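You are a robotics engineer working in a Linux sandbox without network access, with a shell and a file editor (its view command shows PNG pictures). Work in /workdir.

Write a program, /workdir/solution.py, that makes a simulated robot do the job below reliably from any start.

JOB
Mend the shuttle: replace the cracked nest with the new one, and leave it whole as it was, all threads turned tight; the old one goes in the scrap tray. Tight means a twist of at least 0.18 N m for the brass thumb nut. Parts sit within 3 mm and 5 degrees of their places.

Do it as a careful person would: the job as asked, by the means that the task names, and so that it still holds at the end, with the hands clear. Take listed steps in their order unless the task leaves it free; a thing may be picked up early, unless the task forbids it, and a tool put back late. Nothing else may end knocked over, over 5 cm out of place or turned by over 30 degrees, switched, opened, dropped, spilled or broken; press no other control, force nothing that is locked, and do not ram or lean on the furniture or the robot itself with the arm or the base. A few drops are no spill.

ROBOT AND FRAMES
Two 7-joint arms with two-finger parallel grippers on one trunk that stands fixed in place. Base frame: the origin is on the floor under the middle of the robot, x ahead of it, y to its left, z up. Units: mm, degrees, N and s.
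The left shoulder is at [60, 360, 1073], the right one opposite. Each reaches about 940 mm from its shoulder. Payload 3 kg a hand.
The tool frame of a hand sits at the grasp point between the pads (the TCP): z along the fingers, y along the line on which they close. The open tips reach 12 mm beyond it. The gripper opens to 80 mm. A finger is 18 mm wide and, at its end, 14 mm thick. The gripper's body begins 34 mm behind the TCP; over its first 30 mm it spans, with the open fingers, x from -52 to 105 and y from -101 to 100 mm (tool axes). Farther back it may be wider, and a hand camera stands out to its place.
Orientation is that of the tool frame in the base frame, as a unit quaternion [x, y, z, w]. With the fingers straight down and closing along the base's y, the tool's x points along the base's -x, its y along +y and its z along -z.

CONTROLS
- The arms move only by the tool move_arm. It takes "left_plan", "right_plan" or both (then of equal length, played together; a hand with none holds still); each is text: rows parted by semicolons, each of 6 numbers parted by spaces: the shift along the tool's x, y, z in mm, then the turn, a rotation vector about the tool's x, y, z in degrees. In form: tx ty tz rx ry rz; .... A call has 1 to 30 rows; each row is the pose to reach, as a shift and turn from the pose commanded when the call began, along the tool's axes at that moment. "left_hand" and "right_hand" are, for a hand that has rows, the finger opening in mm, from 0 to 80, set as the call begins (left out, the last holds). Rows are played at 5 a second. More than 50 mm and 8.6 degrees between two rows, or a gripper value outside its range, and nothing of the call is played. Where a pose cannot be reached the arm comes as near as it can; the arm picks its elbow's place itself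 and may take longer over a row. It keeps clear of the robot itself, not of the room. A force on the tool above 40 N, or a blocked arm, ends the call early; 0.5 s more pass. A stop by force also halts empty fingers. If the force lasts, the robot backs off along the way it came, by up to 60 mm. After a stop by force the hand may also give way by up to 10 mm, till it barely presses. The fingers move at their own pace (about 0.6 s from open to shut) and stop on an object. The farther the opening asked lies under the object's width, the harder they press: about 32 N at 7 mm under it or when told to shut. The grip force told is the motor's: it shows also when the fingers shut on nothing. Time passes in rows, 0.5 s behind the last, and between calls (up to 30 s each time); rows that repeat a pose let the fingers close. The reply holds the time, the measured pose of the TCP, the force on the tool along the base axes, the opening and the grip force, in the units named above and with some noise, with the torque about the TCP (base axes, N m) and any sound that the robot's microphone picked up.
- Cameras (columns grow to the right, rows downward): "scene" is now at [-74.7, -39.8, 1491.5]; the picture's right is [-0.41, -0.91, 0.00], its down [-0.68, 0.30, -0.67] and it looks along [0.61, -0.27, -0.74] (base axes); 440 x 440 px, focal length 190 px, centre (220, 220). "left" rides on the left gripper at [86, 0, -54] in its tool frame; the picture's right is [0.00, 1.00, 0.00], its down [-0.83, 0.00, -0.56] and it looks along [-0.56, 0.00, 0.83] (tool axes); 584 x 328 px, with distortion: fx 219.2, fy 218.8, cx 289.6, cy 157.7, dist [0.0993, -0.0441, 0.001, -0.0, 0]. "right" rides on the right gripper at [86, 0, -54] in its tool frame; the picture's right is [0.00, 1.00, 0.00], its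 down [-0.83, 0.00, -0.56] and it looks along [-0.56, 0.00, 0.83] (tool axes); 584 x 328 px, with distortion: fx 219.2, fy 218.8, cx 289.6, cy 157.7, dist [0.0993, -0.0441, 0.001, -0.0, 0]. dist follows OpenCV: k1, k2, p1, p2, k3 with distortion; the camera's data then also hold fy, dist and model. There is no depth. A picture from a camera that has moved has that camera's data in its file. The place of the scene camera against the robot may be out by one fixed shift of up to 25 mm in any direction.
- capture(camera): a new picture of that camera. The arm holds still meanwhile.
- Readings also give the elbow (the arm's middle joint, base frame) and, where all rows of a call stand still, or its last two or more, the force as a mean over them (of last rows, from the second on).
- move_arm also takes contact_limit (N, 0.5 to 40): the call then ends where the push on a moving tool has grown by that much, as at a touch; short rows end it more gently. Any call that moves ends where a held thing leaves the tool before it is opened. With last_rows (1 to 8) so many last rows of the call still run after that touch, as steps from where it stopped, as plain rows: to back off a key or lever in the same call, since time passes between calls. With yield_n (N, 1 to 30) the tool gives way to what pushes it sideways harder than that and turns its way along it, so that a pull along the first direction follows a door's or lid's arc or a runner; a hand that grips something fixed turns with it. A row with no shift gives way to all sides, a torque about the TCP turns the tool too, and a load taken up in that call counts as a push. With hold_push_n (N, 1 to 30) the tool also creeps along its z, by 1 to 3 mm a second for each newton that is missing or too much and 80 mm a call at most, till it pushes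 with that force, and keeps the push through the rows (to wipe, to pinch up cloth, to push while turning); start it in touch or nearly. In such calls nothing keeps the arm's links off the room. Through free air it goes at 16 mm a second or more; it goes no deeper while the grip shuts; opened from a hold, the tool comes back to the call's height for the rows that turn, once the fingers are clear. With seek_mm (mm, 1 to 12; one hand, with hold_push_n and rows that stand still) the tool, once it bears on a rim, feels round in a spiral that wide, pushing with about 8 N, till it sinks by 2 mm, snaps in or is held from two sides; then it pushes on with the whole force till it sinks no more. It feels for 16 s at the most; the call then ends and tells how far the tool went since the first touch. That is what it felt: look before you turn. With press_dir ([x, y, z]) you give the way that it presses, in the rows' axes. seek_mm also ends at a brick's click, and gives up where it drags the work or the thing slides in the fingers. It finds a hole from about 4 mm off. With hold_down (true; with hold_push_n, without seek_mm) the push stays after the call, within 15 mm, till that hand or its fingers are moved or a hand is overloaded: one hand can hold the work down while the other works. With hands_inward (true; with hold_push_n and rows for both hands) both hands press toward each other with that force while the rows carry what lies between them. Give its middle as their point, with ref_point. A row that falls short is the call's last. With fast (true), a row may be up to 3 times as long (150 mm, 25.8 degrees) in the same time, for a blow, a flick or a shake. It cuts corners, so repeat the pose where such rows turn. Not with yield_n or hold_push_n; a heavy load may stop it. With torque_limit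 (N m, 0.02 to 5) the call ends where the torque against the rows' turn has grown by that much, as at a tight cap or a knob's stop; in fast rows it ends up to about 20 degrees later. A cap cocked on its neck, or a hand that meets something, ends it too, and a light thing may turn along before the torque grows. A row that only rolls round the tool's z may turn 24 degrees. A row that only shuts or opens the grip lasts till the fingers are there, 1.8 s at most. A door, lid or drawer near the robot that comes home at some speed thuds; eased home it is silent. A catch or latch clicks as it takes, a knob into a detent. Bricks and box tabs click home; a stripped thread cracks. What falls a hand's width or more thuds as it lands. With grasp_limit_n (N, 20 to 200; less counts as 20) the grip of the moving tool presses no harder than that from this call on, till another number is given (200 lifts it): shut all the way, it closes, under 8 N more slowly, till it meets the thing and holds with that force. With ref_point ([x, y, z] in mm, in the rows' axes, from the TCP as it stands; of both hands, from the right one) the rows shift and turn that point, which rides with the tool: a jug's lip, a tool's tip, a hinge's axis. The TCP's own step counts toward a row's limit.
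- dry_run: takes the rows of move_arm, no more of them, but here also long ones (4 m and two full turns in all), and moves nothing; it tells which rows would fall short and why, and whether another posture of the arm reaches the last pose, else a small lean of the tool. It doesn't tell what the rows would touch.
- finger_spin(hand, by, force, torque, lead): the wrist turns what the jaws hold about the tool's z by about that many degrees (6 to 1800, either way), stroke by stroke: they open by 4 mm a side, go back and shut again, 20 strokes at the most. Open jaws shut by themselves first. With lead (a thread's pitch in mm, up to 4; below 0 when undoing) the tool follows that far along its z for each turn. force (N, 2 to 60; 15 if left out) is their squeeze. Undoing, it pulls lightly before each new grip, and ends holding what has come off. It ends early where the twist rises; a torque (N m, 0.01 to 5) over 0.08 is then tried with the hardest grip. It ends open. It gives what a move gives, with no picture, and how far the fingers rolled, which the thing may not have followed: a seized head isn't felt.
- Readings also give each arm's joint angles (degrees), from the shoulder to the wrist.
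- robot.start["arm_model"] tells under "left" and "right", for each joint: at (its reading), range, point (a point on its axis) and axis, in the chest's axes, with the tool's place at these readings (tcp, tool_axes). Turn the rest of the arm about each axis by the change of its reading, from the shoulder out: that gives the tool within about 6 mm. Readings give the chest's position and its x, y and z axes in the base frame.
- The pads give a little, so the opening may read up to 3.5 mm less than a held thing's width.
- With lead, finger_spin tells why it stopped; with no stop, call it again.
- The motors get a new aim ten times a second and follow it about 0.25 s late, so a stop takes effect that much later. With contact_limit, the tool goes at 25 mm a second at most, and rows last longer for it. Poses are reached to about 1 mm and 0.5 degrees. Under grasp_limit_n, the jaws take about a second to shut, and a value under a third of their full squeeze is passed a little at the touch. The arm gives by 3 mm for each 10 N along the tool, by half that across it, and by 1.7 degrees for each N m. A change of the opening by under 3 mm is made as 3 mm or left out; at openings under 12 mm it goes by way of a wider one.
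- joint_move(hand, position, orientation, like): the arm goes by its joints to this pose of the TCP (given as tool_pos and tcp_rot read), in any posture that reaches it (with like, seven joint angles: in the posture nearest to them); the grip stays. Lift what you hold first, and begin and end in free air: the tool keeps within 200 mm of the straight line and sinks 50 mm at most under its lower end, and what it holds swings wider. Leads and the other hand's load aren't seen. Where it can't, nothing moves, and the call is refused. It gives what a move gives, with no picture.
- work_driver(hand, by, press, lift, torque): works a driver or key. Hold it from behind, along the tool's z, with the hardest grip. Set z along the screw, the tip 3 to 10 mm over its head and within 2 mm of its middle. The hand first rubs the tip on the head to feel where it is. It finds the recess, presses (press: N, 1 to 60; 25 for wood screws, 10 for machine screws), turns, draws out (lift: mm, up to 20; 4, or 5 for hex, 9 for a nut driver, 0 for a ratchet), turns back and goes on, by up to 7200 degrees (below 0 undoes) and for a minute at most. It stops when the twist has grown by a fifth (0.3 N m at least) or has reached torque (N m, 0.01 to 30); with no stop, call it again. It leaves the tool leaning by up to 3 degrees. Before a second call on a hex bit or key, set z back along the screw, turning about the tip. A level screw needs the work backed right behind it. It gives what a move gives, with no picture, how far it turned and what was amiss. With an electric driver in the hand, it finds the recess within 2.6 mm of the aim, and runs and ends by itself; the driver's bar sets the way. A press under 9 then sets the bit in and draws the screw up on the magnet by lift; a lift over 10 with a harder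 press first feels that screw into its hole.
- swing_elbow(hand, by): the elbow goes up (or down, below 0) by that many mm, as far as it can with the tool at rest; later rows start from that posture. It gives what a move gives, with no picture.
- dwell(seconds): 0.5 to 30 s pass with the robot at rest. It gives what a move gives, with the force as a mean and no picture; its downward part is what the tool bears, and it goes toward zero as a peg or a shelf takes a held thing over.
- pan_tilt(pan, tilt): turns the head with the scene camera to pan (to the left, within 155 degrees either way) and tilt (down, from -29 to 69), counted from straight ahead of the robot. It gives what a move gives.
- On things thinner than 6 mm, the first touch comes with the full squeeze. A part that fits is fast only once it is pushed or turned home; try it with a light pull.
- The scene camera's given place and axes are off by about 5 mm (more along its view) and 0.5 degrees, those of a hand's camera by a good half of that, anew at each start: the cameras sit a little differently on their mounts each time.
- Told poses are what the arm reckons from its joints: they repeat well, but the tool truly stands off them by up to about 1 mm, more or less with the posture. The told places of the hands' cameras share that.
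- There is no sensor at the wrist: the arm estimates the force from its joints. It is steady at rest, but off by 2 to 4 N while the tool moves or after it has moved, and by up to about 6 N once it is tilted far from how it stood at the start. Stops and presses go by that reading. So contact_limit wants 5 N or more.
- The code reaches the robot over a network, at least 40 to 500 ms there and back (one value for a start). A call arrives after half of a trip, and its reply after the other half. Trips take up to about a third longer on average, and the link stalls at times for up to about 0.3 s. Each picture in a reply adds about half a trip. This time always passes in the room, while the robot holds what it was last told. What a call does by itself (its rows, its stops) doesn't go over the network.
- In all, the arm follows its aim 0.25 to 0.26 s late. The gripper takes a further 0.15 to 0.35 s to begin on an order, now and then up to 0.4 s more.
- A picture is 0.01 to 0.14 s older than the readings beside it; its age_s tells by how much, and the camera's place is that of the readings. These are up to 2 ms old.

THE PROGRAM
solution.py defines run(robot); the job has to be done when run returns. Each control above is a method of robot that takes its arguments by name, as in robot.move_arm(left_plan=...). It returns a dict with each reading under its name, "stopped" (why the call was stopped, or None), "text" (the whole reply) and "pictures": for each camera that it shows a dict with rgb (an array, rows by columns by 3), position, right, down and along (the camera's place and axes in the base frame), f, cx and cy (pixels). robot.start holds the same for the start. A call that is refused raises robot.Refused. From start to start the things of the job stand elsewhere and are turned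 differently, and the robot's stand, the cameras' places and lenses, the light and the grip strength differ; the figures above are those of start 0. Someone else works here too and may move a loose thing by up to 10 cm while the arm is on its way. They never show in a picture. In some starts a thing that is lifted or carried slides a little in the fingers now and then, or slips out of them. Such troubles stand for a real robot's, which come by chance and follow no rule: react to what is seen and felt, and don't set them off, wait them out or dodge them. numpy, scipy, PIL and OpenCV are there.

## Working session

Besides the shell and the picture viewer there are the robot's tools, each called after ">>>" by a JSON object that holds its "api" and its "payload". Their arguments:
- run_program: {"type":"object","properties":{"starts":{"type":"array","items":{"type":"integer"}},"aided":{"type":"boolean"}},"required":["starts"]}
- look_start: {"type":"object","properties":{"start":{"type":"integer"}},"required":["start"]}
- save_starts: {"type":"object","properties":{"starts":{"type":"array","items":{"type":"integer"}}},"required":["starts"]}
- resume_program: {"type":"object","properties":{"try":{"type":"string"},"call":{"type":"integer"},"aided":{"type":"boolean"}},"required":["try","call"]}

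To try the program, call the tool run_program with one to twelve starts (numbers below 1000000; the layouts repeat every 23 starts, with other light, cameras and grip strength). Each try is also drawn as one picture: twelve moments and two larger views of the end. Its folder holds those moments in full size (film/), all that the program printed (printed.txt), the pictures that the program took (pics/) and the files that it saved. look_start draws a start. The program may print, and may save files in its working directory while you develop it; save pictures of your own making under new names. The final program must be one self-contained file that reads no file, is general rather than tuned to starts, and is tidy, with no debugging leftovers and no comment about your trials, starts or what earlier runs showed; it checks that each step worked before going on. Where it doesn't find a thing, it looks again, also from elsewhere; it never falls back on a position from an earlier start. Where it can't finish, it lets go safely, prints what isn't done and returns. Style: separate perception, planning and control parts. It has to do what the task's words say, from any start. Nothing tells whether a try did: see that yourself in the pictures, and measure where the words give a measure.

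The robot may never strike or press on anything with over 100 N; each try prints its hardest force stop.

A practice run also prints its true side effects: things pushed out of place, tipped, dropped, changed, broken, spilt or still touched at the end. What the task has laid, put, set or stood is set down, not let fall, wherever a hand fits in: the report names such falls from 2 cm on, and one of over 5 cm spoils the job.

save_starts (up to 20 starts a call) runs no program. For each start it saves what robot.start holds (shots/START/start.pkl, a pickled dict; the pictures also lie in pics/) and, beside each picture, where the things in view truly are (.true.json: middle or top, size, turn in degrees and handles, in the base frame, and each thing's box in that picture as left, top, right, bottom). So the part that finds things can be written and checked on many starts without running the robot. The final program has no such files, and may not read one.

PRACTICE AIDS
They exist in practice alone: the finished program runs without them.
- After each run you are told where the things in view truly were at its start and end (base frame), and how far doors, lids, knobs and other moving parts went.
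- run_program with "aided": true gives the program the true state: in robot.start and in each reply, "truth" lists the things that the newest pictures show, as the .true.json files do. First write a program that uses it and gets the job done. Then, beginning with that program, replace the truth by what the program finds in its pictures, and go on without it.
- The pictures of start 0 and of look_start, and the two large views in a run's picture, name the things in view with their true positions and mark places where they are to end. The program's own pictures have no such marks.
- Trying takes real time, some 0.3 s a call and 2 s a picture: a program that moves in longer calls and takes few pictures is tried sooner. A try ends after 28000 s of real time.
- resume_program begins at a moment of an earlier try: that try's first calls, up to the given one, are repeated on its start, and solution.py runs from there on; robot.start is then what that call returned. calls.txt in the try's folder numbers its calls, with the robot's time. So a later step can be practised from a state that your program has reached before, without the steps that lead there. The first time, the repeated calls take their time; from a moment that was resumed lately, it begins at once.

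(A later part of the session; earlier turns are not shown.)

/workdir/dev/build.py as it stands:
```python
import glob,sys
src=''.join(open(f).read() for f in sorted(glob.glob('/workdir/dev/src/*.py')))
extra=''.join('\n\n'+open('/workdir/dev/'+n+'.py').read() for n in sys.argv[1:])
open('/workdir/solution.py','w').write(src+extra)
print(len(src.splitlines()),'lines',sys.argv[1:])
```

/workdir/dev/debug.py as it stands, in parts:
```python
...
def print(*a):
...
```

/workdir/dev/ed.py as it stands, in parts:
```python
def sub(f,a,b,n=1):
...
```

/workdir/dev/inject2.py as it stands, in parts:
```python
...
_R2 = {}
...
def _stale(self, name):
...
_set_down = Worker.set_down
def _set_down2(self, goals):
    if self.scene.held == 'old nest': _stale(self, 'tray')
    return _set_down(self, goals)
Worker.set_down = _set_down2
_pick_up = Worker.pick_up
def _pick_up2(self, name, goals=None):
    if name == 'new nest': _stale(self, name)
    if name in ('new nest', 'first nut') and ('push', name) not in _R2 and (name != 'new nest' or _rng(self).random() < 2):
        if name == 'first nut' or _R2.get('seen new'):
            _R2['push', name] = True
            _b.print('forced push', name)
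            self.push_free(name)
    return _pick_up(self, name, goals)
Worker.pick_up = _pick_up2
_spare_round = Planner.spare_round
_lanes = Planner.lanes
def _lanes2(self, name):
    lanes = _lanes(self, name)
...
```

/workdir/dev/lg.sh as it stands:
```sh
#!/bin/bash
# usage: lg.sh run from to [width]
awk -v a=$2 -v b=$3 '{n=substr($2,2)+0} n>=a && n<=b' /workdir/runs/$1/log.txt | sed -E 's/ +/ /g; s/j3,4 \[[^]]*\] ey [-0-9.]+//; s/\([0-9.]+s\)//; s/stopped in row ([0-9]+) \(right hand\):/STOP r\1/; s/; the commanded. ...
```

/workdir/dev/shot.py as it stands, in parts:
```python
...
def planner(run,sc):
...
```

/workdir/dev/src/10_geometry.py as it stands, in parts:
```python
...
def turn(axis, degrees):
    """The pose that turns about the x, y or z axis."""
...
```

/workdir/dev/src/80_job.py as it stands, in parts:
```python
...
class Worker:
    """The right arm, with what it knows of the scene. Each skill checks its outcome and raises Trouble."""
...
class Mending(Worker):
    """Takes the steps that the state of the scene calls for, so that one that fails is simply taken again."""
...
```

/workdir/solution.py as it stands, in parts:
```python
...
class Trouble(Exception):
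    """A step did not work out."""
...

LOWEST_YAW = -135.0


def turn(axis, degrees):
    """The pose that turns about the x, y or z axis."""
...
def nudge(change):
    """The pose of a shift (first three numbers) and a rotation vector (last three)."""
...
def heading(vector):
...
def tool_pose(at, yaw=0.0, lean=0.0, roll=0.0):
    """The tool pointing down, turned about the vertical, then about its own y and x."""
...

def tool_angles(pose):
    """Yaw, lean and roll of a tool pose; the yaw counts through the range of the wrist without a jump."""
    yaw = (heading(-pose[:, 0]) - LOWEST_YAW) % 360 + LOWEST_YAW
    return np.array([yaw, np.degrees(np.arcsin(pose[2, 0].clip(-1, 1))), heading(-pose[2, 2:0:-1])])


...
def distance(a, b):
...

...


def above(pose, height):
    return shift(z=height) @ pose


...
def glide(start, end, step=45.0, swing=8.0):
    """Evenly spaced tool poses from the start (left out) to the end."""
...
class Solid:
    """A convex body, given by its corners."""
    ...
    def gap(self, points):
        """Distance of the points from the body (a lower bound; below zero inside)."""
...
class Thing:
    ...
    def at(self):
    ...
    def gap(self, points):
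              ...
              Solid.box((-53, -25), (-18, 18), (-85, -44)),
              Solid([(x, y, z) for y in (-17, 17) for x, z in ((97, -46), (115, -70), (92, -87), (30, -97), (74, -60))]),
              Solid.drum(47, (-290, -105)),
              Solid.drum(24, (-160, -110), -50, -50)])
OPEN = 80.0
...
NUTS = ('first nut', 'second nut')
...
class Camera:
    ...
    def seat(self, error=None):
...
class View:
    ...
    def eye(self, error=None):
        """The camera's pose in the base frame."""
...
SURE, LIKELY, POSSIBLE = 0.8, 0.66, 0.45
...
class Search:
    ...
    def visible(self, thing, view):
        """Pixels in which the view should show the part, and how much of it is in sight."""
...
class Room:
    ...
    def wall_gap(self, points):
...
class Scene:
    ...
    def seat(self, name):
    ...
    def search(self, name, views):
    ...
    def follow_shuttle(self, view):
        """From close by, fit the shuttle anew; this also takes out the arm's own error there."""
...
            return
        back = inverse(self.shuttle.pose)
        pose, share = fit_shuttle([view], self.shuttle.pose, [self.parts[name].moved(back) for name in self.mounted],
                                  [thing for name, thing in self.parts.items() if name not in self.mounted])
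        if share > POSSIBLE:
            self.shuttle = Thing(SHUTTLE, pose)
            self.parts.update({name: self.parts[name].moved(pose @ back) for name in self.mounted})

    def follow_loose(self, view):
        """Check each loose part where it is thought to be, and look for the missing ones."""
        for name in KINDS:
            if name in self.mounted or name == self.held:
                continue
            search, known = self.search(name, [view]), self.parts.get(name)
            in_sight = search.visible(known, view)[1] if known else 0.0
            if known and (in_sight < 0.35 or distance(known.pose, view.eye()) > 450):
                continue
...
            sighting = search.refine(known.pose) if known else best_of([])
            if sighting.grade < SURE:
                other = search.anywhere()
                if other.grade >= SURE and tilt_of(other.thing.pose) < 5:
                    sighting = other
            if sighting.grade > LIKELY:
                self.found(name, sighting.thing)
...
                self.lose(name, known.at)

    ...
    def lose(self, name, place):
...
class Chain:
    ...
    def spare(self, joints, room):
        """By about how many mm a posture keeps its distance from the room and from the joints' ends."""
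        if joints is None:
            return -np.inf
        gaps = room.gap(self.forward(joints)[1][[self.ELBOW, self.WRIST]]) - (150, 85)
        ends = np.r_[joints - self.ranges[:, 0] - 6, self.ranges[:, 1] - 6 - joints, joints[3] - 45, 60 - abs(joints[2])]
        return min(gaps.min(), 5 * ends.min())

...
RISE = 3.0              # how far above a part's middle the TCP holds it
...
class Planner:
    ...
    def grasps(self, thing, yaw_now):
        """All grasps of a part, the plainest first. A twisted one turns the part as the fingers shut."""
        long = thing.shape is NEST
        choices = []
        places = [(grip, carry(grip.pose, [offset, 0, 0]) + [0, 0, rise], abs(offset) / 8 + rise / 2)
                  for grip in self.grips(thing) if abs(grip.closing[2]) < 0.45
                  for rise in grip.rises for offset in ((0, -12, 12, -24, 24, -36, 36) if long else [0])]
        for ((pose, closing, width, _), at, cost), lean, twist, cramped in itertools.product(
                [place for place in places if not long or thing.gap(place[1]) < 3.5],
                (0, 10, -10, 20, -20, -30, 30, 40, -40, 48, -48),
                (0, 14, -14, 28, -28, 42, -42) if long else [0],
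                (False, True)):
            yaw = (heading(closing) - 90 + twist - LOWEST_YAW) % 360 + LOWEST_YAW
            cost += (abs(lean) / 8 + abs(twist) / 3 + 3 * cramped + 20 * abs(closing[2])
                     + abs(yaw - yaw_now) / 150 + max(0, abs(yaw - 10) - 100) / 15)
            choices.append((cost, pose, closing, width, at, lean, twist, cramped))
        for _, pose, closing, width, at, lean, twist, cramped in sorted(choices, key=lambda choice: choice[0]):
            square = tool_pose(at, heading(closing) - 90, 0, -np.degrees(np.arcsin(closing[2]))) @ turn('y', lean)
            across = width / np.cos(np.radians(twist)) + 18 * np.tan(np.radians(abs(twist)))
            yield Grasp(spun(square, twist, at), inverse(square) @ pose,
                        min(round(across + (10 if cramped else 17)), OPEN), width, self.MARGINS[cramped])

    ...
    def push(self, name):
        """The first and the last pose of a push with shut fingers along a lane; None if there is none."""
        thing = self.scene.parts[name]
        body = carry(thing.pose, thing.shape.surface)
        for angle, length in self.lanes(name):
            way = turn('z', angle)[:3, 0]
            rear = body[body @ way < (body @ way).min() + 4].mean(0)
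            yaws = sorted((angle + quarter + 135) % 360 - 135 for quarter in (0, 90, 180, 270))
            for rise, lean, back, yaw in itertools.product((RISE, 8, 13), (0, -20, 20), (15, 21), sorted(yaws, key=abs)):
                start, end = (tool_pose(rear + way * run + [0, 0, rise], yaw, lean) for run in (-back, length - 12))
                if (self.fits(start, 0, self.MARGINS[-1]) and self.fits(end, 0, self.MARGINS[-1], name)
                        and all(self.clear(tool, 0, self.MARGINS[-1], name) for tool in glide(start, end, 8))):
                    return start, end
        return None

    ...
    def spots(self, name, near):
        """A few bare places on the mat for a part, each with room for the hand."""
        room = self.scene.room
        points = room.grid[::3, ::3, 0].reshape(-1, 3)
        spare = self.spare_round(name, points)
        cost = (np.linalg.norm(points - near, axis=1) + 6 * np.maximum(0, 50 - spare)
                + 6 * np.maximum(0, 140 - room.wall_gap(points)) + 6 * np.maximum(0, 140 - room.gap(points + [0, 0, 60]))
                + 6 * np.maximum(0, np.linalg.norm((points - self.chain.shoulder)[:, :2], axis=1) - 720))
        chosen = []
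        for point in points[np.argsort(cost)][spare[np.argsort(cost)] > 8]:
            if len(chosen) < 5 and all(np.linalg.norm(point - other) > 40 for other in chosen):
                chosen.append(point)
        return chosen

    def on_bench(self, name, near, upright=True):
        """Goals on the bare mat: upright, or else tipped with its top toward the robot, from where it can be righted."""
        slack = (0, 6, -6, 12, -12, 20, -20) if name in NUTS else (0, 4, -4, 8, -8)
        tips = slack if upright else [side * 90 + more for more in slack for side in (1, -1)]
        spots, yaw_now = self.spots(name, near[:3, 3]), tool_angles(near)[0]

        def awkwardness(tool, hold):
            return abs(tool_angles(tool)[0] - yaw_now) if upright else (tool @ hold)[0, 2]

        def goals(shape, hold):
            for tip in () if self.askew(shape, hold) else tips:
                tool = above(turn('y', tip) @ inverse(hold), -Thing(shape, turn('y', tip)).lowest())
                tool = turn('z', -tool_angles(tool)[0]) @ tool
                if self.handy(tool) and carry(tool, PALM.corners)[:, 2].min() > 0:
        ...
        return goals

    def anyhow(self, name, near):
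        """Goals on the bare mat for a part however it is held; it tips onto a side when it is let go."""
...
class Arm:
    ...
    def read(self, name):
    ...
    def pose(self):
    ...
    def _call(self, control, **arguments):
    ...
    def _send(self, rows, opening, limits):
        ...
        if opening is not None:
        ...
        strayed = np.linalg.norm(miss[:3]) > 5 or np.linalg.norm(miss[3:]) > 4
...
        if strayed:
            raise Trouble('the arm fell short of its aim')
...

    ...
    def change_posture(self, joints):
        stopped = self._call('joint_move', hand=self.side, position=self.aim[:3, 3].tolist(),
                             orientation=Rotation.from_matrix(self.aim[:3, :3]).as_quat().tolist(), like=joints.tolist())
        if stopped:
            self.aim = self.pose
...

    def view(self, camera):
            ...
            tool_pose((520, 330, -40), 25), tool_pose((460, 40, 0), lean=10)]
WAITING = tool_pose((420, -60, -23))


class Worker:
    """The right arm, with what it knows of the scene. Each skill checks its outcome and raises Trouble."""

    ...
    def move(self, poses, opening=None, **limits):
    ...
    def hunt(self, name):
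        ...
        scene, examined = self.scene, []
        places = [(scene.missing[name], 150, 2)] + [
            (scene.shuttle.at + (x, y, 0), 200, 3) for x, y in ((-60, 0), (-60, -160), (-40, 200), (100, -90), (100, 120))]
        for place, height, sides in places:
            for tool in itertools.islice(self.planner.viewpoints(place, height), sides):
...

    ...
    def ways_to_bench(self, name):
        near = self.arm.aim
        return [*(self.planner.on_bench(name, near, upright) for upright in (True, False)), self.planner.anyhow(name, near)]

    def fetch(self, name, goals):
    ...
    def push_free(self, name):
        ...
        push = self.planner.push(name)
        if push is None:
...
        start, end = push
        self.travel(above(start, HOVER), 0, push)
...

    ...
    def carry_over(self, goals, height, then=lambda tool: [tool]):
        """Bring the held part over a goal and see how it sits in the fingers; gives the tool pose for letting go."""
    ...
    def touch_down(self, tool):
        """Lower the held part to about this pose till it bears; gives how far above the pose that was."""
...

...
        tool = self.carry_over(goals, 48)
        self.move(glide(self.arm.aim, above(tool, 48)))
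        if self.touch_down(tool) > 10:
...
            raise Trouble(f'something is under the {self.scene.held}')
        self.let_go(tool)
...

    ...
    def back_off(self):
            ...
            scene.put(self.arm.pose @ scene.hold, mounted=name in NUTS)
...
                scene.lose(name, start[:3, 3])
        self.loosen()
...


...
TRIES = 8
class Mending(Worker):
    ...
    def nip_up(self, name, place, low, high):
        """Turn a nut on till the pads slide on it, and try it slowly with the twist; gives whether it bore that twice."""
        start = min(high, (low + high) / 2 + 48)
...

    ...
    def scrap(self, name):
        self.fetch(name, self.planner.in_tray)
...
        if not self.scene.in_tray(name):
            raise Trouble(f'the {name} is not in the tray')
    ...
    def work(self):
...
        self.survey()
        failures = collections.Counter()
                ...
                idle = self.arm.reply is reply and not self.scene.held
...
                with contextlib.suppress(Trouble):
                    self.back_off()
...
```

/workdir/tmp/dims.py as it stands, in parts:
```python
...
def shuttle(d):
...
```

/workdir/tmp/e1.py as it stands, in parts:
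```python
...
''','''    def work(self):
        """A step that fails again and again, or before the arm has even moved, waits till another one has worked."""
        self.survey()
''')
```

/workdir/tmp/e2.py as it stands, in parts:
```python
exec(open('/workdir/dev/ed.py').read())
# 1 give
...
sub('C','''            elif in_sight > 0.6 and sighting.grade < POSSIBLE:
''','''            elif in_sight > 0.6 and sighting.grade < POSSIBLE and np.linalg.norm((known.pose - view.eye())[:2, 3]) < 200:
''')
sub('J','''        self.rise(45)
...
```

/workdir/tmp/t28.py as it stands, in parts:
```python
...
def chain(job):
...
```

```bash
cd /workdir && cat dev/ed.py && python - <<'EOF'
exec(open('/workdir/dev/ed.py').read())
sub('A', """        self.aim = self.pose if 'out of reach' in self.reply['text'] else told if strayed else told @ nudge(0.4 * miss)
""", """        self.aim = self.pose if strayed or 'out of reach' in self.reply['text'] else told @ nudge(0.4 * miss)
""")
sub('C', """            in_sight = search.visible(known, view)[1] if known else 0.0
            if known and (in_sight < 0.35 or distance(known.pose, view.eye()) > 450):
                continue
""", """            in_sight = search.visible(known, view)[1] if known else 0.0
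            if known and (in_sight < 0.35 or distance(known.pose, view.eye()) > 450):
                continue
            telling = known and (in_sight > 0.6 or name == 'tray') and apart(known.pose, view.eye()) < 200
""")
sub('C', """            elif in_sight > 0.6 and sighting.grade < POSSIBLE and np.linalg.norm((known.pose - view.eye())[:2, 3]) < 200:
""", """            elif telling and sighting.grade < POSSIBLE:
""")
sub('C', """        if np.linalg.norm(view.tool[:2, 3] - self.shuttle.at[:2]) > 60 or distance(view.tool, self.shuttle.pose) > 140:
""", """        if apart(view.tool, self.shuttle.pose) > 60 or distance(view.tool, self.shuttle.pose) > 140:
""")
sub('G', """def above(pose, height):""", '''def apart(a, b):
    """The distance of two poses as seen from above."""
    return np.linalg.norm(a[:2, 3] - b[:2, 3])


def above(pose, height):''')
sub('J', """            if name not in NUTS or np.linalg.norm((scene.parts[name].pose - scene.seat(name))[:2, 3]) > 5:
""", """            if name not in NUTS or apart(scene.parts[name].pose, scene.seat(name)) > 5:
""")
sub('J', """    def set_down(self, goals):
        tool = self.carry_over(goals, 48)
        self.move(glide(self.arm.aim, above(tool, 48)))
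        if self.touch_down(tool) > 10:
            raise""", """    def set_down(self, goals, container=None):
        tool = self.carry_over(goals, 48)
        self.move(glide(self.arm.aim, above(tool, 48)))
        if self.touch_down(tool) > 10:
            if container:
                self.scene.lose(container, tool[:3, 3])
            raise""")
sub('J', """        self.set_down(self.planner.in_tray)
""", """        self.set_down(self.planner.in_tray, container='tray')
""")
sub('J', """        if push is None:
            raise Trouble(f'there is no room to grasp the {name}')
""", """        if push is None:
            self.scene.lose(name, self.scene.parts[name].at)
            raise Trouble(f'there seems to be no room to grasp the {name}')
""")
sub('J', """                failures[step, name] += TRIES if idle else TRIES // 2 if step == self.hunt else 1
""", """                failures[step, name] += TRIES // 2 if idle or step == self.hunt else 1
""")
sub('J', '''        """A step that fails again and again, or before the arm has even moved, waits till another one has worked."""
''', '''        """Take the due steps; one that keeps failing waits till another one has worked."""
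''')
EOF
python dev/build.py && awk 'length>120{print FILENAME": "FNR": "length}' dev/src/*.py; python -m pyflakes solution.py 2>&1 | head; python -m pycodestyle --max-line-length=120 solution.py 2>&1 | head
```

```text
def sub(f,a,b,n=1):
    f='/workdir/dev/src/'+{'G':'10_geometry','S':'20_shapes','V':'30_view','F':'40_find','R':'45_room','C':'50_scene','P':'60_plan','A':'70_arm','J':'80_job'}[f]+'.py'
    s=open(f).read(); assert s.count(a)>=1,(f,a); open(f,'w').write(s.replace(a,b) if n==0 else s.replace(a,b,n))
1969 lines []
dev/src/20_shapes.py: 19: 121
dev/src/60_plan.py: 55: 121
dev/src/60_plan.py: 237: 121
dev/src/60_plan.py: 263: 121
dev/src/60_plan.py: 272: 121
dev/src/70_arm.py: 81: 121
dev/src/80_job.py: 123: 123
dev/src/80_job.py: 152: 124
dev/src/80_job.py: 409: 122
python3.13: No module named pyflakes
python3.13: No module named pycodestyle
```

```bash
cd /workdir && dev/lg.sh 029_start0 243 256 170; echo ....; dev/lg.sh 029_start10 217 228 170; echo ....; dev/lg.sh 029_start13 104 112 170
```

```text
 436.3 #243 joint -> [ 654.1 -445.3 793. ] [42.1 20.2 -0. ] w 56.7 g 0.0 F [-1.9, 1.3, -2.0] Tz 0.06  
 437.9 #244 m5 hand=57.0 -> [ 642.7 -404.2 790. ] [47.6 0. 0.1] w 56.7 g 0.0 F [-1.4, 0.5, -1.4] Tz 0.12  
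 437.9 #245 . anywhere brass 0.00 None 
 437.9 #245 . observe olive 0.88, green 0.91, brass 0.24  
 437.9 #245 . grasp new nest [ 642.5 -403.6 734.7] [47.6 -0. -0. ] off [0. 0. 3.] op 57 
 438.9 #246 m1 hand=57.0 -> [ 642.6 -404.1 789.8] [47.6 0.1 -0. ] w 56.7 g 0.1 F [-1.3, 0.3, -1.7] Tz 0.12  
 441.7 #247 m2 contact_limit=8 -> [ 642.7 -403.7 735.2] [47.6 0.1 -0. ] w 56.7 g 0.1 F [0.1, -0.9, 0.7] Tz 0.13  
 441.7 #248 . observe green 0.89  
 443.2 #249 m2 hand=0.0 -> [ 642.6 -403.6 735.1] [47.6 0.1 -0. ] w 39.8 g 32.2 F [0.2, -0.9, 0.9] Tz 0.08  
 446.0 #250 m2 contact_limit=15 -> [ 642.9 -403.7 790.1] [47.6 0.1 -0. ] w 39.8 g 32.5 F [-0.7, 0.2, -1.9] Tz 0.0  
 446.0 #251 . in_hand 0.90 [ 0.2 -0.1 3.2] axis [ 0.4 -0. -57.3] 
 446.0 #251 . observe olive 0.91, brass 0.96  ERR second nut [-0.3 2. -0.4] 
 447.5 #252 m1 -> [ 642.7 -403.5 795.1] [47.6 0.1 -0. ] w 39.8 g 31.8 F [0.4, -0.3, -2.9] Tz 0.06  
 448.7 #253 joint -> [ 643. -404. 795.] [47.6 0.1 -0. ] w 39.8 g 31.5 F [-1.1, 0.2, -1.8] Tz 0.1  
 452.6 #254 m18 -> [ 769.9 -243.7 806.9] [90.2 0.5 -0.2] w 29.9 g 0.2 F [-0.9, -0.7, 1.0] Tz 0.12  STOP r18 the held thing left the tool
 452.6 #254 PRINT Trouble: the new nest slipped out of the fingers
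 452.6 #254 BACK_OFF
 452.6 #254 HUNT new nest
 455.8 #255 m13 hand=80.0 -> [ 717.6 -243.7 870. ] [ 0.1 -0. -0.3] w 80.1 g 0.0 F [-0.2, 0.2, -0.6] Tz 0.08  
 455.8 #256 . anywhere green 0.86 [ 691.2 -219.7 731.7] h97.2 t180.0 
 455.8 #256 . observe orange 0.95, olive 0.95, brass 0.95, brass 0.81 
 455.8 #256 . anywhere green 0.86 [ 691.2 -219.7 731.7] h97.2 t180.0 
 455.8 #256 . anywhere green 0.86 [ 691. -219.7 731.9] h97.0 t179.1 
 455.8 #256 EXAMINE new nest
....
 461.4 #217 m4 hand=56.0 -> [ 693.3 -442.5 792. ] [-30.7 -20. -0.2] w 56.0 g 0.0 F [0.0, -0.2, -0.5] Tz -0.04  
 461.4 #218 . observe green 0.94, brass 0.91  
 461.4 #218 . grasp new nest [ 693.4 -442.6 737.7] [-30.3 -20. -0. ] off [2.1 0. 5.6] op 56 
 462.8 #219 m1 hand=56.0 -> [ 693.3 -442.6 792.1] [-30.7 -20. -0.2] w 56.0 g 0.0 F [-0.1, -0.2, -0.4] Tz -0.04  
 465.7 #220 m2 contact_limit=8 -> [ 694.1 -442.5 737.2] [-30.6 -19.9 -0.2] w 56.0 g 0.0 F [-0.1, -0.6, 0.7] Tz 0.14  
 465.7 #221 . observe green 0.86  
 468.0 #222 m2 hand=0.0 -> [ 694.2 -442.1 737.5] [-30.1 -20. 0.2] w 39.9 g 41.1 F [-0.4, 0.1, 0.7] Tz 0.11  
 470.8 #223 m2 contact_limit=15 -> [ 694.1 -442.2 792.9] [-30.1 -20. 0.2] w 39.9 g 41.6 F [2.3, -0.9, -1.9] Tz -0.12  
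 470.8 #224 . in_hand 0.91 [ 2.8 -0.1 4.7] axis [-19.5 0.2 -53.9] 
 470.8 #224 . observe brass 0.91  
 472.5 #225 m1 -> [ 694. -442.3 797.5] [-30.1 -20. 0.2] w 39.9 g 40.7 F [0.7, -2.9, -1.9] Tz 0.01  
 474.9 #226 joint -> [ 694.1 -443. 797.8] [-30.4 -20. 0.1] w 39.9 g 40.9 F [-0.4, -0.1, -2.5] Tz 0.01  
 476.5 #227 m20 -> [ 730.4 -346.7 802.6] [-30.1 -20. 0.2] w 0.0 g 27.2 F [-0.7, 1.2, -2.3] Tz 0.06  STOP r5 the held thing left the tool
 476.5 #227 PRINT Trouble: the new nest slipped out of the fingers
 476.5 #227 BACK_OFF
 477.6 #228 m1 hand=12.0 -> [ 730.2 -346.5 802.6] [-30. -20. 0.1] w 11.9 g 0.1 F [-1.1, -0.5, -2.1] Tz -0.07  
 477.6 #228 HUNT new nest
....
 215.6 #104 . observe shuttle 0.86 [ 769.6 -244.7 718.6] h89.9 t0.0, orange 0.99, brass 0.92, brass 0.96 ERR old nest [-0.4 0.3 -1.4]  ERR new nest [-0.6 -1.3 -0.9] 
 215.6 #104 . grasp old nest [ 769.6 -244.7 745.6] [89.9 -0. -0. ] off [0. 0. 3.] op 57 
 216.9 #105 m1 hand=57.0 -> [ 769.4 -243.8 800.8] [89.7 0.2 0. ] w 56.6 g 0.1 F [0.8, 0.4, 0.1] Tz 0.05  
 219.8 #106 m2 contact_limit=8 -> [ 769.3 -244.7 745.7] [90.1 0. -0. ] w 56.6 g 0.0 F [0.1, 0.5, -0.9] Tz -0.17  
 219.8 #107 . observe shuttle 0.78 [ 769.7 -244.8 719.1] h90.0 t0.0, brass 0.93, brass 0.87  ERR new nest [-0.6 -1.3 -0.9] 
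 222.1 #108 m2 hand=0.0 -> [ 769.4 -244.5 746. ] [90.1 -0.2 0. ] w 39.8 g 35.4 F [0.4, 0.4, -1.0] Tz -0.14  
 224.8 #109 m2 contact_limit=15 -> [ 769.8 -243.9 799.5] [90. -0.2 -0. ] w 29.7 g 0.1 F [0.3, 0.1, -1.2] Tz 0.02  STOP r2 the held thing left the tool
 224.8 #109 PRINT Trouble: the old nest slipped out of the fingers
 224.8 #109 BACK_OFF
 224.8 #109 HUNT old nest
 225.7 #110 m1 -> [ 769.9 -244. 803.1] [90. -0.2 -0. ] w 0.0 g 27.2 F [-0.1, -0.4, -0.2] Tz -0.05  
 229.0 #111 m13 hand=80.0 -> [ 717.6 -243.7 869.6] [-0.1 -0.1 -0.1] w 79.8 g 0.0 F [0.4, -0.6, 0.6] Tz -0.09  
 229.0 #112 . anywhere olive 0.89 [ 770.3 -245.8 743.1] h89.7 t0.0 
 229.0 #112 . anywhere brass 0.79 [ 637.5 -148.9 731. ] h176.0 t0.0 
 229.0 #112 . observe orange 0.98, green 0.93, brass 0.92, brass 0.78  
 229.0 #112 SCRAP old nest
 229.0 #112 PICK_UP old nest
 229.0 #112 . grasp old nest [ 770.3 -245.8 746.1] [89.7 -0. -0. ] off [0. 0. 3.] op 57 
```

```bash
cd /workdir && python - <<'EOF'
exec(open('/workdir/dev/ed.py').read())
sub('S', """              Solid([(x, y, z) for y in (-17, 17) for x, z in ((97, -46), (115, -70), (92, -87), (30, -97), (74, -60))]),
""", """              Solid([(x, y, z) for y in (-17, 17)
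                     for x, z in ((97, -46), (115, -70), (92, -87), (30, -97), (74, -60))]),
""")
sub('P', """        ends = np.r_[joints - self.ranges[:, 0] - 6, self.ranges[:, 1] - 6 - joints, joints[3] - 45, 60 - abs(joints[2])]
""", """        lows, highs = self.ranges.T
        ends = np.r_[joints - lows - 6, highs - 6 - joints, joints[3] - 45, 60 - abs(joints[2])]
""")
sub('P', """            yaws = sorted((angle + quarter + 135) % 360 - 135 for quarter in (0, 90, 180, 270))
            for rise, lean, back, yaw in itertools.product((RISE, 8, 13), (0, -20, 20), (15, 21), sorted(yaws, key=abs)):
""", """            yaws = sorted((wrist_yaw(angle + quarter) for quarter in (0, 90, 180, 270)), key=abs)
            for rise, lean, back, yaw in itertools.product((RISE, 8, 13), (0, -20, 20), (15, 21), yaws):
""")
sub('P', """            yaw = (heading(closing) - 90 + twist - LOWEST_YAW) % 360 + LOWEST_YAW
""", """            yaw = wrist_yaw(heading(closing) - 90 + twist)
""")
sub('G', '''def tool_angles(pose):
    """Yaw, lean and roll of a tool pose; the yaw counts through the range of the wrist without a jump."""
    yaw = (heading(-pose[:, 0]) - LOWEST_YAW) % 360 + LOWEST_YAW
''', '''def wrist_yaw(degrees):
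    """The same yaw, counted so that it runs through the range of the wrist without a jump."""
    return (degrees + 135) % 360 - 135


def tool_angles(pose):
    """Yaw, lean and roll of a tool pose."""
    yaw = wrist_yaw(heading(-pose[:, 0]))
''')
sub('G', """LOWEST_YAW = -135.0


""", "")
sub('P', """        cost = (np.linalg.norm(points - near, axis=1) + 6 * np.maximum(0, 50 - spare)
                + 6 * np.maximum(0, 140 - room.wall_gap(points)) + 6 * np.maximum(0, 140 - room.gap(points + [0, 0, 60]))
                + 6 * np.maximum(0, np.linalg.norm((points - self.chain.shoulder)[:, :2], axis=1) - 720))
""", """        shortfalls = [50 - spare, 140 - room.wall_gap(points), 140 - room.gap(points + [0, 0, 60]),
                      np.linalg.norm((points - self.chain.shoulder)[:, :2], axis=1) - 720]
        cost = np.linalg.norm(points - near, axis=1) + 6 * np.maximum(0, shortfalls).sum(0)
""")
sub('P', '''"""Goals on the bare mat: upright, or else tipped with its top toward the robot, from where it can be righted."""''',
 '''"""Goals on the bare mat: upright, or else tipped with the top toward the robot, to be righted from there."""''')
sub('A', """        stopped = self._call('joint_move', hand=self.side, position=self.aim[:3, 3].tolist(),
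                             orientation=Rotation.from_matrix(self.aim[:3, :3]).as_quat().tolist(), like=joints.tolist())
""", """        stopped = self._call('joint_move', hand=self.side, position=self.aim[:3, 3].tolist(), like=joints.tolist(),
                             orientation=Rotation.from_matrix(self.aim[:3, :3]).as_quat().tolist())
""")
sub('J', """        places = [(scene.missing[name], 150, 2)] + [
            (scene.shuttle.at + (x, y, 0), 200, 3) for x, y in ((-60, 0), (-60, -160), (-40, 200), (100, -90), (100, 120))]
""", """        places = [(scene.missing[name], 150, 2)] + [(scene.shuttle.at + (x, y, 0), 200, 3) for x, y in SEARCH_ROUND]
""")
sub('J', """WAITING = tool_pose((420, -60, -23))
""", """WAITING = tool_pose((420, -60, -23))

# Places, counted from the shuttle, that are looked at in turn for a missing part.
SEARCH_ROUND = [(-60, 0), (-60, -160), (-40, 200), (100, -90), (100, 120)]
""")
sub('J', """        near = self.arm.aim
        return [*(self.planner.on_bench(name, near, upright) for upright in (True, False)), self.planner.anyhow(name, near)]
""", """        planner, near = self.planner, self.arm.aim
        return [planner.on_bench(name, near), planner.on_bench(name, near, upright=False), planner.anyhow(name, near)]
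""")
sub('J', '''"""Turn a nut on till the pads slide on it, and try it slowly with the twist; gives whether it bore that twice."""''',
 '''"""Turn a nut on till the pads slide on it, then try it slowly; gives whether it twice bore the twist asked."""''')
EOF
python dev/build.py && awk 'length>120{print FILENAME": "FNR": "length}' dev/src/*.py; python - <<'EOF'
import ast,re,collections
src=open('/workdir/solution.py').read(); t=ast.parse(src)
defs=set()
for n in ast.walk(t):
    if isinstance(n,(ast.FunctionDef,ast.ClassDef)): defs.add(n.name)
    elif isinstance(n,ast.Attribute) and isinstance(n.ctx,ast.Store): defs.add(n.attr)
for n in t.body:
    if isinstance(n,ast.Assign):
        for x in ast.walk(n):
            if isinstance(x,ast.Name) and isinstance(x.ctx,ast.Store): defs.add(x.id)
    if isinstance(n,(ast.Import,ast.ImportFrom)):
        for a in n.names: defs.add(a.asname or a.name)
loads=collections.Counter()
for n in ast.walk(t):
    if isinstance(n,ast.Name) and isinstance(n.ctx,ast.Load): loads[n.id]+=1
    if isinstance(n,ast.Attribute) and isinstance(n.ctx,ast.Load): loads[n.attr]+=1
print('unused:',sorted(d for d in defs if not loads[d]))
for f in ast.walk(t):
    if isinstance(f,ast.FunctionDef):
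        st={x.id for x in ast.walk(f) if isinstance(x,ast.Name) and isinstance(x.ctx,ast.Store)}|{a.arg for a in f.args.args}
        ld={x.id for x in ast.walk(f) if isinstance(x,ast.Name) and isinstance(x.ctx,ast.Load)}
        u=st-ld-{'_','self'}
        if u: print(f.name,u)
EOF
grep -n "LOWEST_YAW" -r dev/*.py dev/src tmp/*.py | head
```

```text
1975 lines []
unused: ['__missing__']
on_studs {'shape'}
goals {'shape'}
```

```bash
cd /workdir && python - <<'EOF'
s=open('dev/inject2.py').read()
s=s[:s.index("_pick_up = Worker.pick_up")]
s+='''_pick_up = Worker.pick_up
def _pick_up2(self, name, goals=None):
    if name in ('new nest', 'second nut'): _stale(self, name)
    return _pick_up(self, name, goals)
Worker.pick_up = _pick_up2
_nip = Mending.nip_up
def _nip2(self, *a):
    if 'aim' not in _R2:
        _R2['aim'] = True
        self.arm.aim = self.arm.aim @ turn('z', 6); _b.print('wrong aim')
    return _nip(self, *a)
Mending.nip_up = _nip2
'''
open('dev/inject3.py','w').write(s)
EOF
python dev/build.py debug inject3
```

```text
1975 lines ['debug', 'inject3']
```

>>> {"api": "run_program", "payload": {"starts": [0,5,6,11,16,19], "aided": true}}

```text
start 0: the program ran to its end; ended at 232 s after 126 calls; force stops 0; side effects: none; picture: runs/030_start0/film.png
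truly, at the start (base frame, mm): new nest middle [642.0, -404.0, 732.0], turned 47.0 degrees; brass thumb nut middle [770.0, -207.0, 765.0], turned -90.0 degrees; brass thumb nut middle [770.0, -283.0, 765.0], turned -90.0 degrees; cracked nest middle [770.0, -245.0, 744.0], turned -90.0 degrees; scrap tray top [716.0, 1.0, 724.0], turned -91.0 degrees; white plug middle [605.0, 142.0, 726.0], turned 180.0 degrees; white plug middle [651.0, 142.0, 726.0], turned -180.0 degrees; scrap tray middle [716.0, 1.0, 740.0], turned -91.0 degrees; white test lead middle [628.0, 259.0, 722.0]; power lever middle [772.0, 257.0, 811.0], turned to -22.0 degrees (shut -22.0, open 22.0); green test lead middle [791.0, 106.0, 722.0]
truly, at the end (base frame, mm): new nest middle [642.0, -404.0, 732.0], turned 47.0 degrees; brass thumb nut middle [637.0, -166.0, 729.0], turned 123.0 degrees; brass thumb nut middle [654.0, -256.0, 729.0], turned 120.0 degrees; cracked nest middle [781.0, -401.0, 732.0], turned -90.0 degrees; scrap tray top [716.0, 1.0, 724.0], turned -91.0 degrees; scrap tray middle [716.0, 1.0, 740.0], turned -91.0 degrees; white test lead middle [628.0, 259.0, 722.0]; white plug middle [605.0, 142.0, 726.0], turned 180.0 degrees; power lever middle [772.0, 257.0, 811.0], turned to -22.0 degrees (shut -22.0, open 22.0); white plug middle [651.0, 142.0, 726.0], turned -180.0 degrees; green test lead middle [791.0, 106.0, 722.0]; leaflet middle [1034.0, -202.0, 853.0], turned -72.0 degrees
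truly, parts that move: power lever turns from -22 (shut) to 22 (open) degrees: -22 at the start, -22 to -22 on the way, -22 at the end
212s #114 Stopped: _set_down2() got an unexpected keyword argument 'container'
stale tray [-36.9  22.5   0. ]
232s #126 Not done: the old nest is not in the scrap tray; the new nest is not on the shuttle; the first nut is not tight on the new nest; the second nut is not tight on the new ne

start 5: the program ran to its end; ended at 239 s after 129 calls; force stops 0; side effects: none; picture: runs/030_start5/film.png
truly, at the start (base frame, mm): new nest middle [743.0, -422.0, 732.0], turned 33.0 degrees; brass thumb nut middle [770.0, -207.0, 765.0], turned -90.0 degrees; brass thumb nut middle [770.0, -283.0, 765.0], turned -90.0 degrees; cracked nest middle [770.0, -245.0, 744.0], turned -90.0 degrees; scrap tray top [682.0, -30.0, 724.0], turned -103.0 degrees; white plug middle [605.0, 142.0, 726.0], turned 180.0 degrees; white plug middle [651.0, 142.0, 726.0], turned -180.0 degrees; scrap tray middle [682.0, -30.0, 740.0], turned -103.0 degrees; white test lead middle [628.0, 259.0, 722.0]; power lever middle [772.0, 257.0, 811.0], turned to -22.0 degrees (shut -22.0, open 22.0); green test lead middle [791.0, 106.0, 722.0]
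truly, at the end (base frame, mm): new nest middle [743.0, -422.0, 732.0], turned 33.0 degrees; brass thumb nut middle [639.0, -203.0, 729.0], turned 61.0 degrees; brass thumb nut middle [656.0, -292.0, 729.0], turned 94.0 degrees; cracked nest middle [639.0, -383.0, 732.0], turned -90.0 degrees; scrap tray top [682.0, -30.0, 724.0], turned -103.0 degrees; scrap tray middle [682.0, -30.0, 740.0], turned -103.0 degrees; white test lead middle [628.0, 259.0, 722.0]; white plug middle [605.0, 142.0, 726.0], turned 180.0 degrees; power lever middle [772.0, 257.0, 811.0], turned to -22.0 degrees (shut -22.0, open 22.0); white plug middle [651.0, 142.0, 726.0], turned -180.0 degrees; green test lead middle [791.0, 106.0, 722.0]
truly, parts that move: power lever turns from -22 (shut) to 22 (open) degrees: -22 at the start, -22 to -22 on the way, -22 at the end
217s #117 Stopped: _set_down2() got an unexpected keyword argument 'container'
stale tray [-26.7  53.9   0. ]
239s #129 Not done: the old nest is not in the scrap tray; the new nest is not on the shuttle; the first nut is not tight on the new nest; the second nut is not tight on the new ne

start 6: the program ran to its end; ended at 282 s after 125 calls; force stops 0; side effects: none; picture: runs/030_start6/film.png
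truly, at the start (base frame, mm): new nest middle [661.0, -352.0, 732.0], turned 17.0 degrees; brass thumb nut middle [770.0, -257.0, 765.0], turned -90.0 degrees; brass thumb nut middle [770.0, -333.0, 765.0], turned -90.0 degrees; cracked nest middle [770.0, -295.0, 744.0], turned -90.0 degrees; scrap tray top [723.0, -58.0, 724.0], turned -97.0 degrees; white plug middle [605.0, 92.0, 726.0], turned 180.0 degrees; white plug middle [651.0, 92.0, 726.0], turned -180.0 degrees; white test lead middle [628.0, 209.0, 722.0]
truly, at the end (base frame, mm): new nest middle [661.0, -352.0, 732.0], turned 17.0 degrees; brass thumb nut middle [637.0, -253.0, 729.0], turned 64.0 degrees; brass thumb nut middle [763.0, -433.0, 729.0], turned 93.0 degrees; cracked nest middle [675.0, -451.0, 732.0], turned -90.0 degrees; scrap tray top [723.0, -58.0, 724.0], turned -97.0 degrees; scrap tray middle [723.0, -58.0, 740.0], turned -97.0 degrees; white test lead middle [628.0, 209.0, 722.0]; white plug middle [651.0, 92.0, 726.0], turned -180.0 degrees; white plug middle [605.0, 92.0, 726.0], turned 180.0 degrees; power lever middle [772.0, 207.0, 811.0], turned to -22.0 degrees (shut -22.0, open 22.0); green test lead middle [791.0, 56.0, 722.0]; green plug middle [908.0, 33.0, 726.0], turned -90.0 degrees
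truly, parts that move: power lever turns from -22 (shut) to 22 (open) degrees: -22 at the start, -22 to -22 on the way, -22 at the end
255s #113 Stopped: _set_down2() got an unexpected keyword argument 'container'
stale tray [-48.1  21.7   0. ]
281s #125 Not done: the old nest is not in the scrap tray; the new nest is not on the shuttle; the first nut is not tight on the new nest; the second nut is not tight on the new ne

start 11: the program ran to its end; ended at 286 s after 126 calls; force stops 0; side effects: none; picture: runs/030_start11/film.png
truly, at the start (base frame, mm): new nest middle [696.0, -390.0, 732.0], turned 49.0 degrees; brass thumb nut middle [770.0, -207.0, 765.0], turned -90.0 degrees; brass thumb nut middle [770.0, -283.0, 765.0], turned -90.0 degrees; cracked nest middle [770.0, -245.0, 744.0], turned -90.0 degrees; scrap tray top [796.0, -29.0, 724.0], turned -115.0 degrees; white plug middle [605.0, 142.0, 726.0], turned 180.0 degrees; white plug middle [651.0, 142.0, 726.0], turned -180.0 degrees; white test lead middle [628.0, 259.0, 722.0]; green test lead middle [791.0, 106.0, 722.0]; scrap tray middle [796.0, -29.0, 740.0], turned -115.0 degrees
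truly, at the end (base frame, mm): new nest middle [696.0, -390.0, 732.0], turned 49.0 degrees; brass thumb nut middle [638.0, -203.0, 729.0], turned 62.0 degrees; brass thumb nut middle [656.0, -292.0, 729.0], turned 91.0 degrees; cracked nest middle [638.0, -113.0, 732.0], turned -90.0 degrees; scrap tray top [796.0, -29.0, 724.0], turned -115.0 degrees; scrap tray middle [796.0, -29.0, 740.0], turned -115.0 degrees; white test lead middle [628.0, 259.0, 722.0]; white plug middle [605.0, 142.0, 726.0], turned 180.0 degrees; power lever middle [772.0, 257.0, 811.0], turned to -22.0 degrees (shut -22.0, open 22.0); white plug middle [651.0, 142.0, 726.0], turned -180.0 degrees; green test lead middle [791.0, 106.0, 722.0]
truly, parts that move: power lever turns from -22 (shut) to 22 (open) degrees: -22 at the start, -22 to -22 on the way, -22 at the end
261s #116 Stopped: _set_down2() got an unexpected keyword argument 'container'
stale tray [-31.1  39.8   0. ]
286s #126 Not done: the old nest is not in the scrap tray; the new nest is not on the shuttle; the first nut is not tight on the new nest; the second nut is not tight on the new ne

start 16: the program ran to its end; ended at 242 s after 125 calls; force stops 0; side effects: none; picture: runs/030_start16/film.png
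truly, at the start (base frame, mm): new nest middle [709.0, -411.0, 732.0], turned 169.0 degrees; brass thumb nut middle [770.0, -207.0, 765.0], turned -90.0 degrees; brass thumb nut middle [770.0, -283.0, 765.0], turned -90.0 degrees; cracked nest middle [770.0, -245.0, 744.0], turned -90.0 degrees; scrap tray top [700.0, -30.0, 724.0], turned -71.0 degrees; scrap tray middle [700.0, -30.0, 740.0], turned -71.0 degrees; white plug middle [605.0, 142.0, 726.0], turned 180.0 degrees; white plug middle [651.0, 142.0, 726.0], turned -180.0 degrees; green test lead middle [791.0, 106.0, 722.0]; power lever middle [772.0, 257.0, 811.0], turned to -22.0 degrees (shut -22.0, open 22.0); white test lead middle [628.0, 259.0, 722.0]; green plug middle [908.0, 83.0, 726.0], turned -90.0 degrees; green plug middle [908.0, 129.0, 726.0], turned -90.0 degrees
truly, at the end (base frame, mm): new nest middle [709.0, -411.0, 732.0], turned 169.0 degrees; brass thumb nut middle [638.0, -184.0, 729.0], turned 124.0 degrees; brass thumb nut middle [656.0, -274.0, 729.0], turned 92.0 degrees; cracked nest middle [591.0, -101.0, 740.0], turned -65.0 degrees; scrap tray top [701.0, -30.0, 724.0], turned -71.0 degrees; scrap tray middle [701.0, -30.0, 740.0], turned -71.0 degrees; white test lead middle [628.0, 259.0, 722.0]; leaflet middle [954.0, -210.0, 853.0], turned -93.0 degrees; white plug middle [605.0, 142.0, 726.0], turned 180.0 degrees; power lever middle [772.0, 257.0, 811.0], turned to -22.0 degrees (shut -22.0, open 22.0); white plug middle [651.0, 142.0, 726.0], turned -180.0 degrees; green test lead middle [791.0, 106.0, 722.0]
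truly, parts that move: power lever turns from -22 (shut) to 22 (open) degrees: -22 at the start, -22 to -22 on the way, -22 at the end
221s #115 Stopped: _set_down2() got an unexpected keyword argument 'container'
stale tray [-8.8 96.6  0. ]
242s #125 Not done: the old nest is not in the scrap tray; the new nest is not on the shuttle; the first nut is not tight on the new nest; the second nut is not tight on the new ne

start 19: the program ran to its end; ended at 257 s after 125 calls; force stops 0; side effects: none; picture: runs/030_start19/film.png
truly, at the start (base frame, mm): new nest middle [653.0, -299.0, 732.0], turned -91.0 degrees; brass thumb nut middle [770.0, -207.0, 765.0], turned -90.0 degrees; brass thumb nut middle [770.0, -283.0, 765.0], turned -90.0 degrees; cracked nest middle [770.0, -245.0, 744.0], turned -90.0 degrees; scrap tray top [713.0, -6.0, 724.0], turned -100.0 degrees; power lever middle [772.0, 257.0, 811.0], turned to -22.0 degrees (shut -22.0, open 22.0); white plug middle [651.0, 142.0, 726.0], turned -180.0 degrees; white plug middle [605.0, 142.0, 726.0], turned 180.0 degrees; white test lead middle [628.0, 259.0, 722.0]; green test lead middle [791.0, 106.0, 722.0]; scrap tray middle [713.0, -6.0, 740.0], turned -100.0 degrees; green plug middle [908.0, 129.0, 726.0], turned -90.0 degrees; green plug middle [908.0, 83.0, 726.0], turned -90.0 degrees
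truly, at the end (base frame, mm): new nest middle [653.0, -299.0, 732.0], turned -91.0 degrees; brass thumb nut middle [637.0, -167.0, 729.0], turned 123.0 degrees; brass thumb nut middle [763.0, -383.0, 729.0], turned 93.0 degrees; cracked nest middle [692.0, -418.0, 732.0], turned -60.0 degrees; scrap tray top [713.0, -6.0, 724.0], turned -100.0 degrees; scrap tray middle [713.0, -6.0, 740.0], turned -100.0 degrees; white test lead middle [628.0, 259.0, 722.0]; white plug middle [605.0, 142.0, 726.0], turned 180.0 degrees; power lever middle [772.0, 257.0, 811.0], turned to -22.0 degrees (shut -22.0, open 22.0); white plug middle [651.0, 142.0, 726.0], turned -180.0 degrees; green test lead middle [791.0, 106.0, 722.0]
truly, parts that move: power lever turns from -22 (shut) to 22 (open) degrees: -22 at the start, -22 to -22 on the way, -22 at the end
235s #115 Stopped: _set_down2() got an unexpected keyword argument 'container'
stale tray [40.9 30.8  0. ]
257s #125 Not done: the old nest is not in the scrap tray; the new nest is not on the shuttle; the first nut is not tight on the new nest; the second nut is not tight on the new ne
```

```bash
cd /workdir && dev/lg.sh 030_start16 113 126 200 | grep -v "^ *File\|^ *stage\|^ *step\|^ *return\|^ *r = \|^ *self\."; sed -i 's/def _set_down2(self, goals):/def _set_down2(self, goals, container=None):/; s/return _set_down(self, goals)/return _set_down(self, goals, container)/' dev/inject2.py dev/inject3.py && python dev/build.py debug inject3
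```

```text
 218.1 #113 m2 hand=0.0 -> [ 770. -244.3 755.5] [90. 0.2 0.2] w 39.8 g 33.6 F [-2.4, 0.4, 1.9] Tz 0.35  
 220.9 #114 m2 contact_limit=15 -> [ 770.1 -244.9 810.6] [90. 0.2 0.1] w 39.8 g 34.6 F [-1.6, 1.0, -1.3] Tz -0.17  
 220.9 #115 . in_hand 0.93 [ 0. -0. 12.] axis [ 0.7 -0.1 -57.3] 
 220.9 #115 . observe shuttle 0.90 [ 770. -244.6 719.8] h90.0 t0.0, brass 0.88, brass 0.96  
 220.9 #115 Traceback (most recent call last):
 220.9 #115 PRINT Stopped: _set_down2() got an unexpected keyword argument 'container'
 220.9 #115 WITHDRAW
 220.9 #115 BACK_OFF
 220.9 #115 SET_ASIDE
 220.9 #115 INJECT stale tray [-8.8 96.6 0. ]
 220.9 #115 SET_DOWN
 220.9 #115 BACK_OFF
 220.9 #115 SET_ASIDE
 220.9 #115 SET_DOWN
 222.4 #116 m1 -> [ 769.8 -245. 827.6] [90. 0.2 0.1] w 39.8 g 34.0 F [-2.0, 0.9, -0.7] Tz 0.29  
 226.0 #117 m14 -> [637.3 -94.5 793.2] [90.2 0.3 -0. ] w 39.8 g 33.6 F [-0.9, 2.8, 0.1] Tz 0.26  
 226.0 #118 . in_hand 0.95 [ 0.1 -0.1 12. ] axis [ 0.7 -0.1 -57.3] 
 226.0 #118 . observe  
 227.6 #119 m1 -> [637.6 -94.6 792.6] [90. 0.3 -0. ] w 39.8 g 34.0 F [-0.5, 2.6, 0.1] Tz 0.28  
 228.9 #120 m16 contact_limit=6 -> [638. -94.7 783.6] [90. 0.3 -0. ] w 39.8 g 33.4 F [-0.4, -1.1, 1.8] Tz 0.28  STOP r1 the force on the tool changed by as much as was asked
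 228.9 #120 . touch_down 39.6 
 228.9 #120 BACK_OFF
 231.3 #121 m9 contact_limit=12 -> [638.3 -94.7 801.6] [90.2 0.3 -0.2] w 39.8 g 34.0 F [-0.3, 1.6, -0.7] Tz -0.03  
 231.3 #121 LAY_DOWN
 234.3 #122 m20 contact_limit=6 -> [638.7 -94.6 783.6] [90. 0.3 -0. ] w 39.8 g 34.1 F [-1.6, 0.5, 0.9] Tz 0.16  STOP r12 the force on the tool changed by as much as was asked
 235.5 #123 m1 hand=51.8 -> [638. -94.4 783.5] [90. 0.3 -0. ] w 51.9 g 0.3 F [-1.0, -0.7, 1.9] Tz 0.06  
 238.4 #124 m2 contact_limit=15 -> [637.5 -94.6 838.4] [90. 0.3 -0. ] w 51.9 g 0.0 F [-1.7, 0.0, -0.3] Tz 0.0  
 241.7 #125 m13 hand=80.0 -> [ 638.9 -168.6 1003.3] [-0.2 -0.3 0.2] w 79.6 g 0.1 F [0.9, 1.6, -0.8] Tz 0.0  
 241.7 #125 PRINT Not done: the old nest is not in the scrap tray; the new nest is not on the shuttle; the first nut is not tight on the new nest; the second nut is not tight on the new nest
1975 lines ['debug', 'inject3']
```

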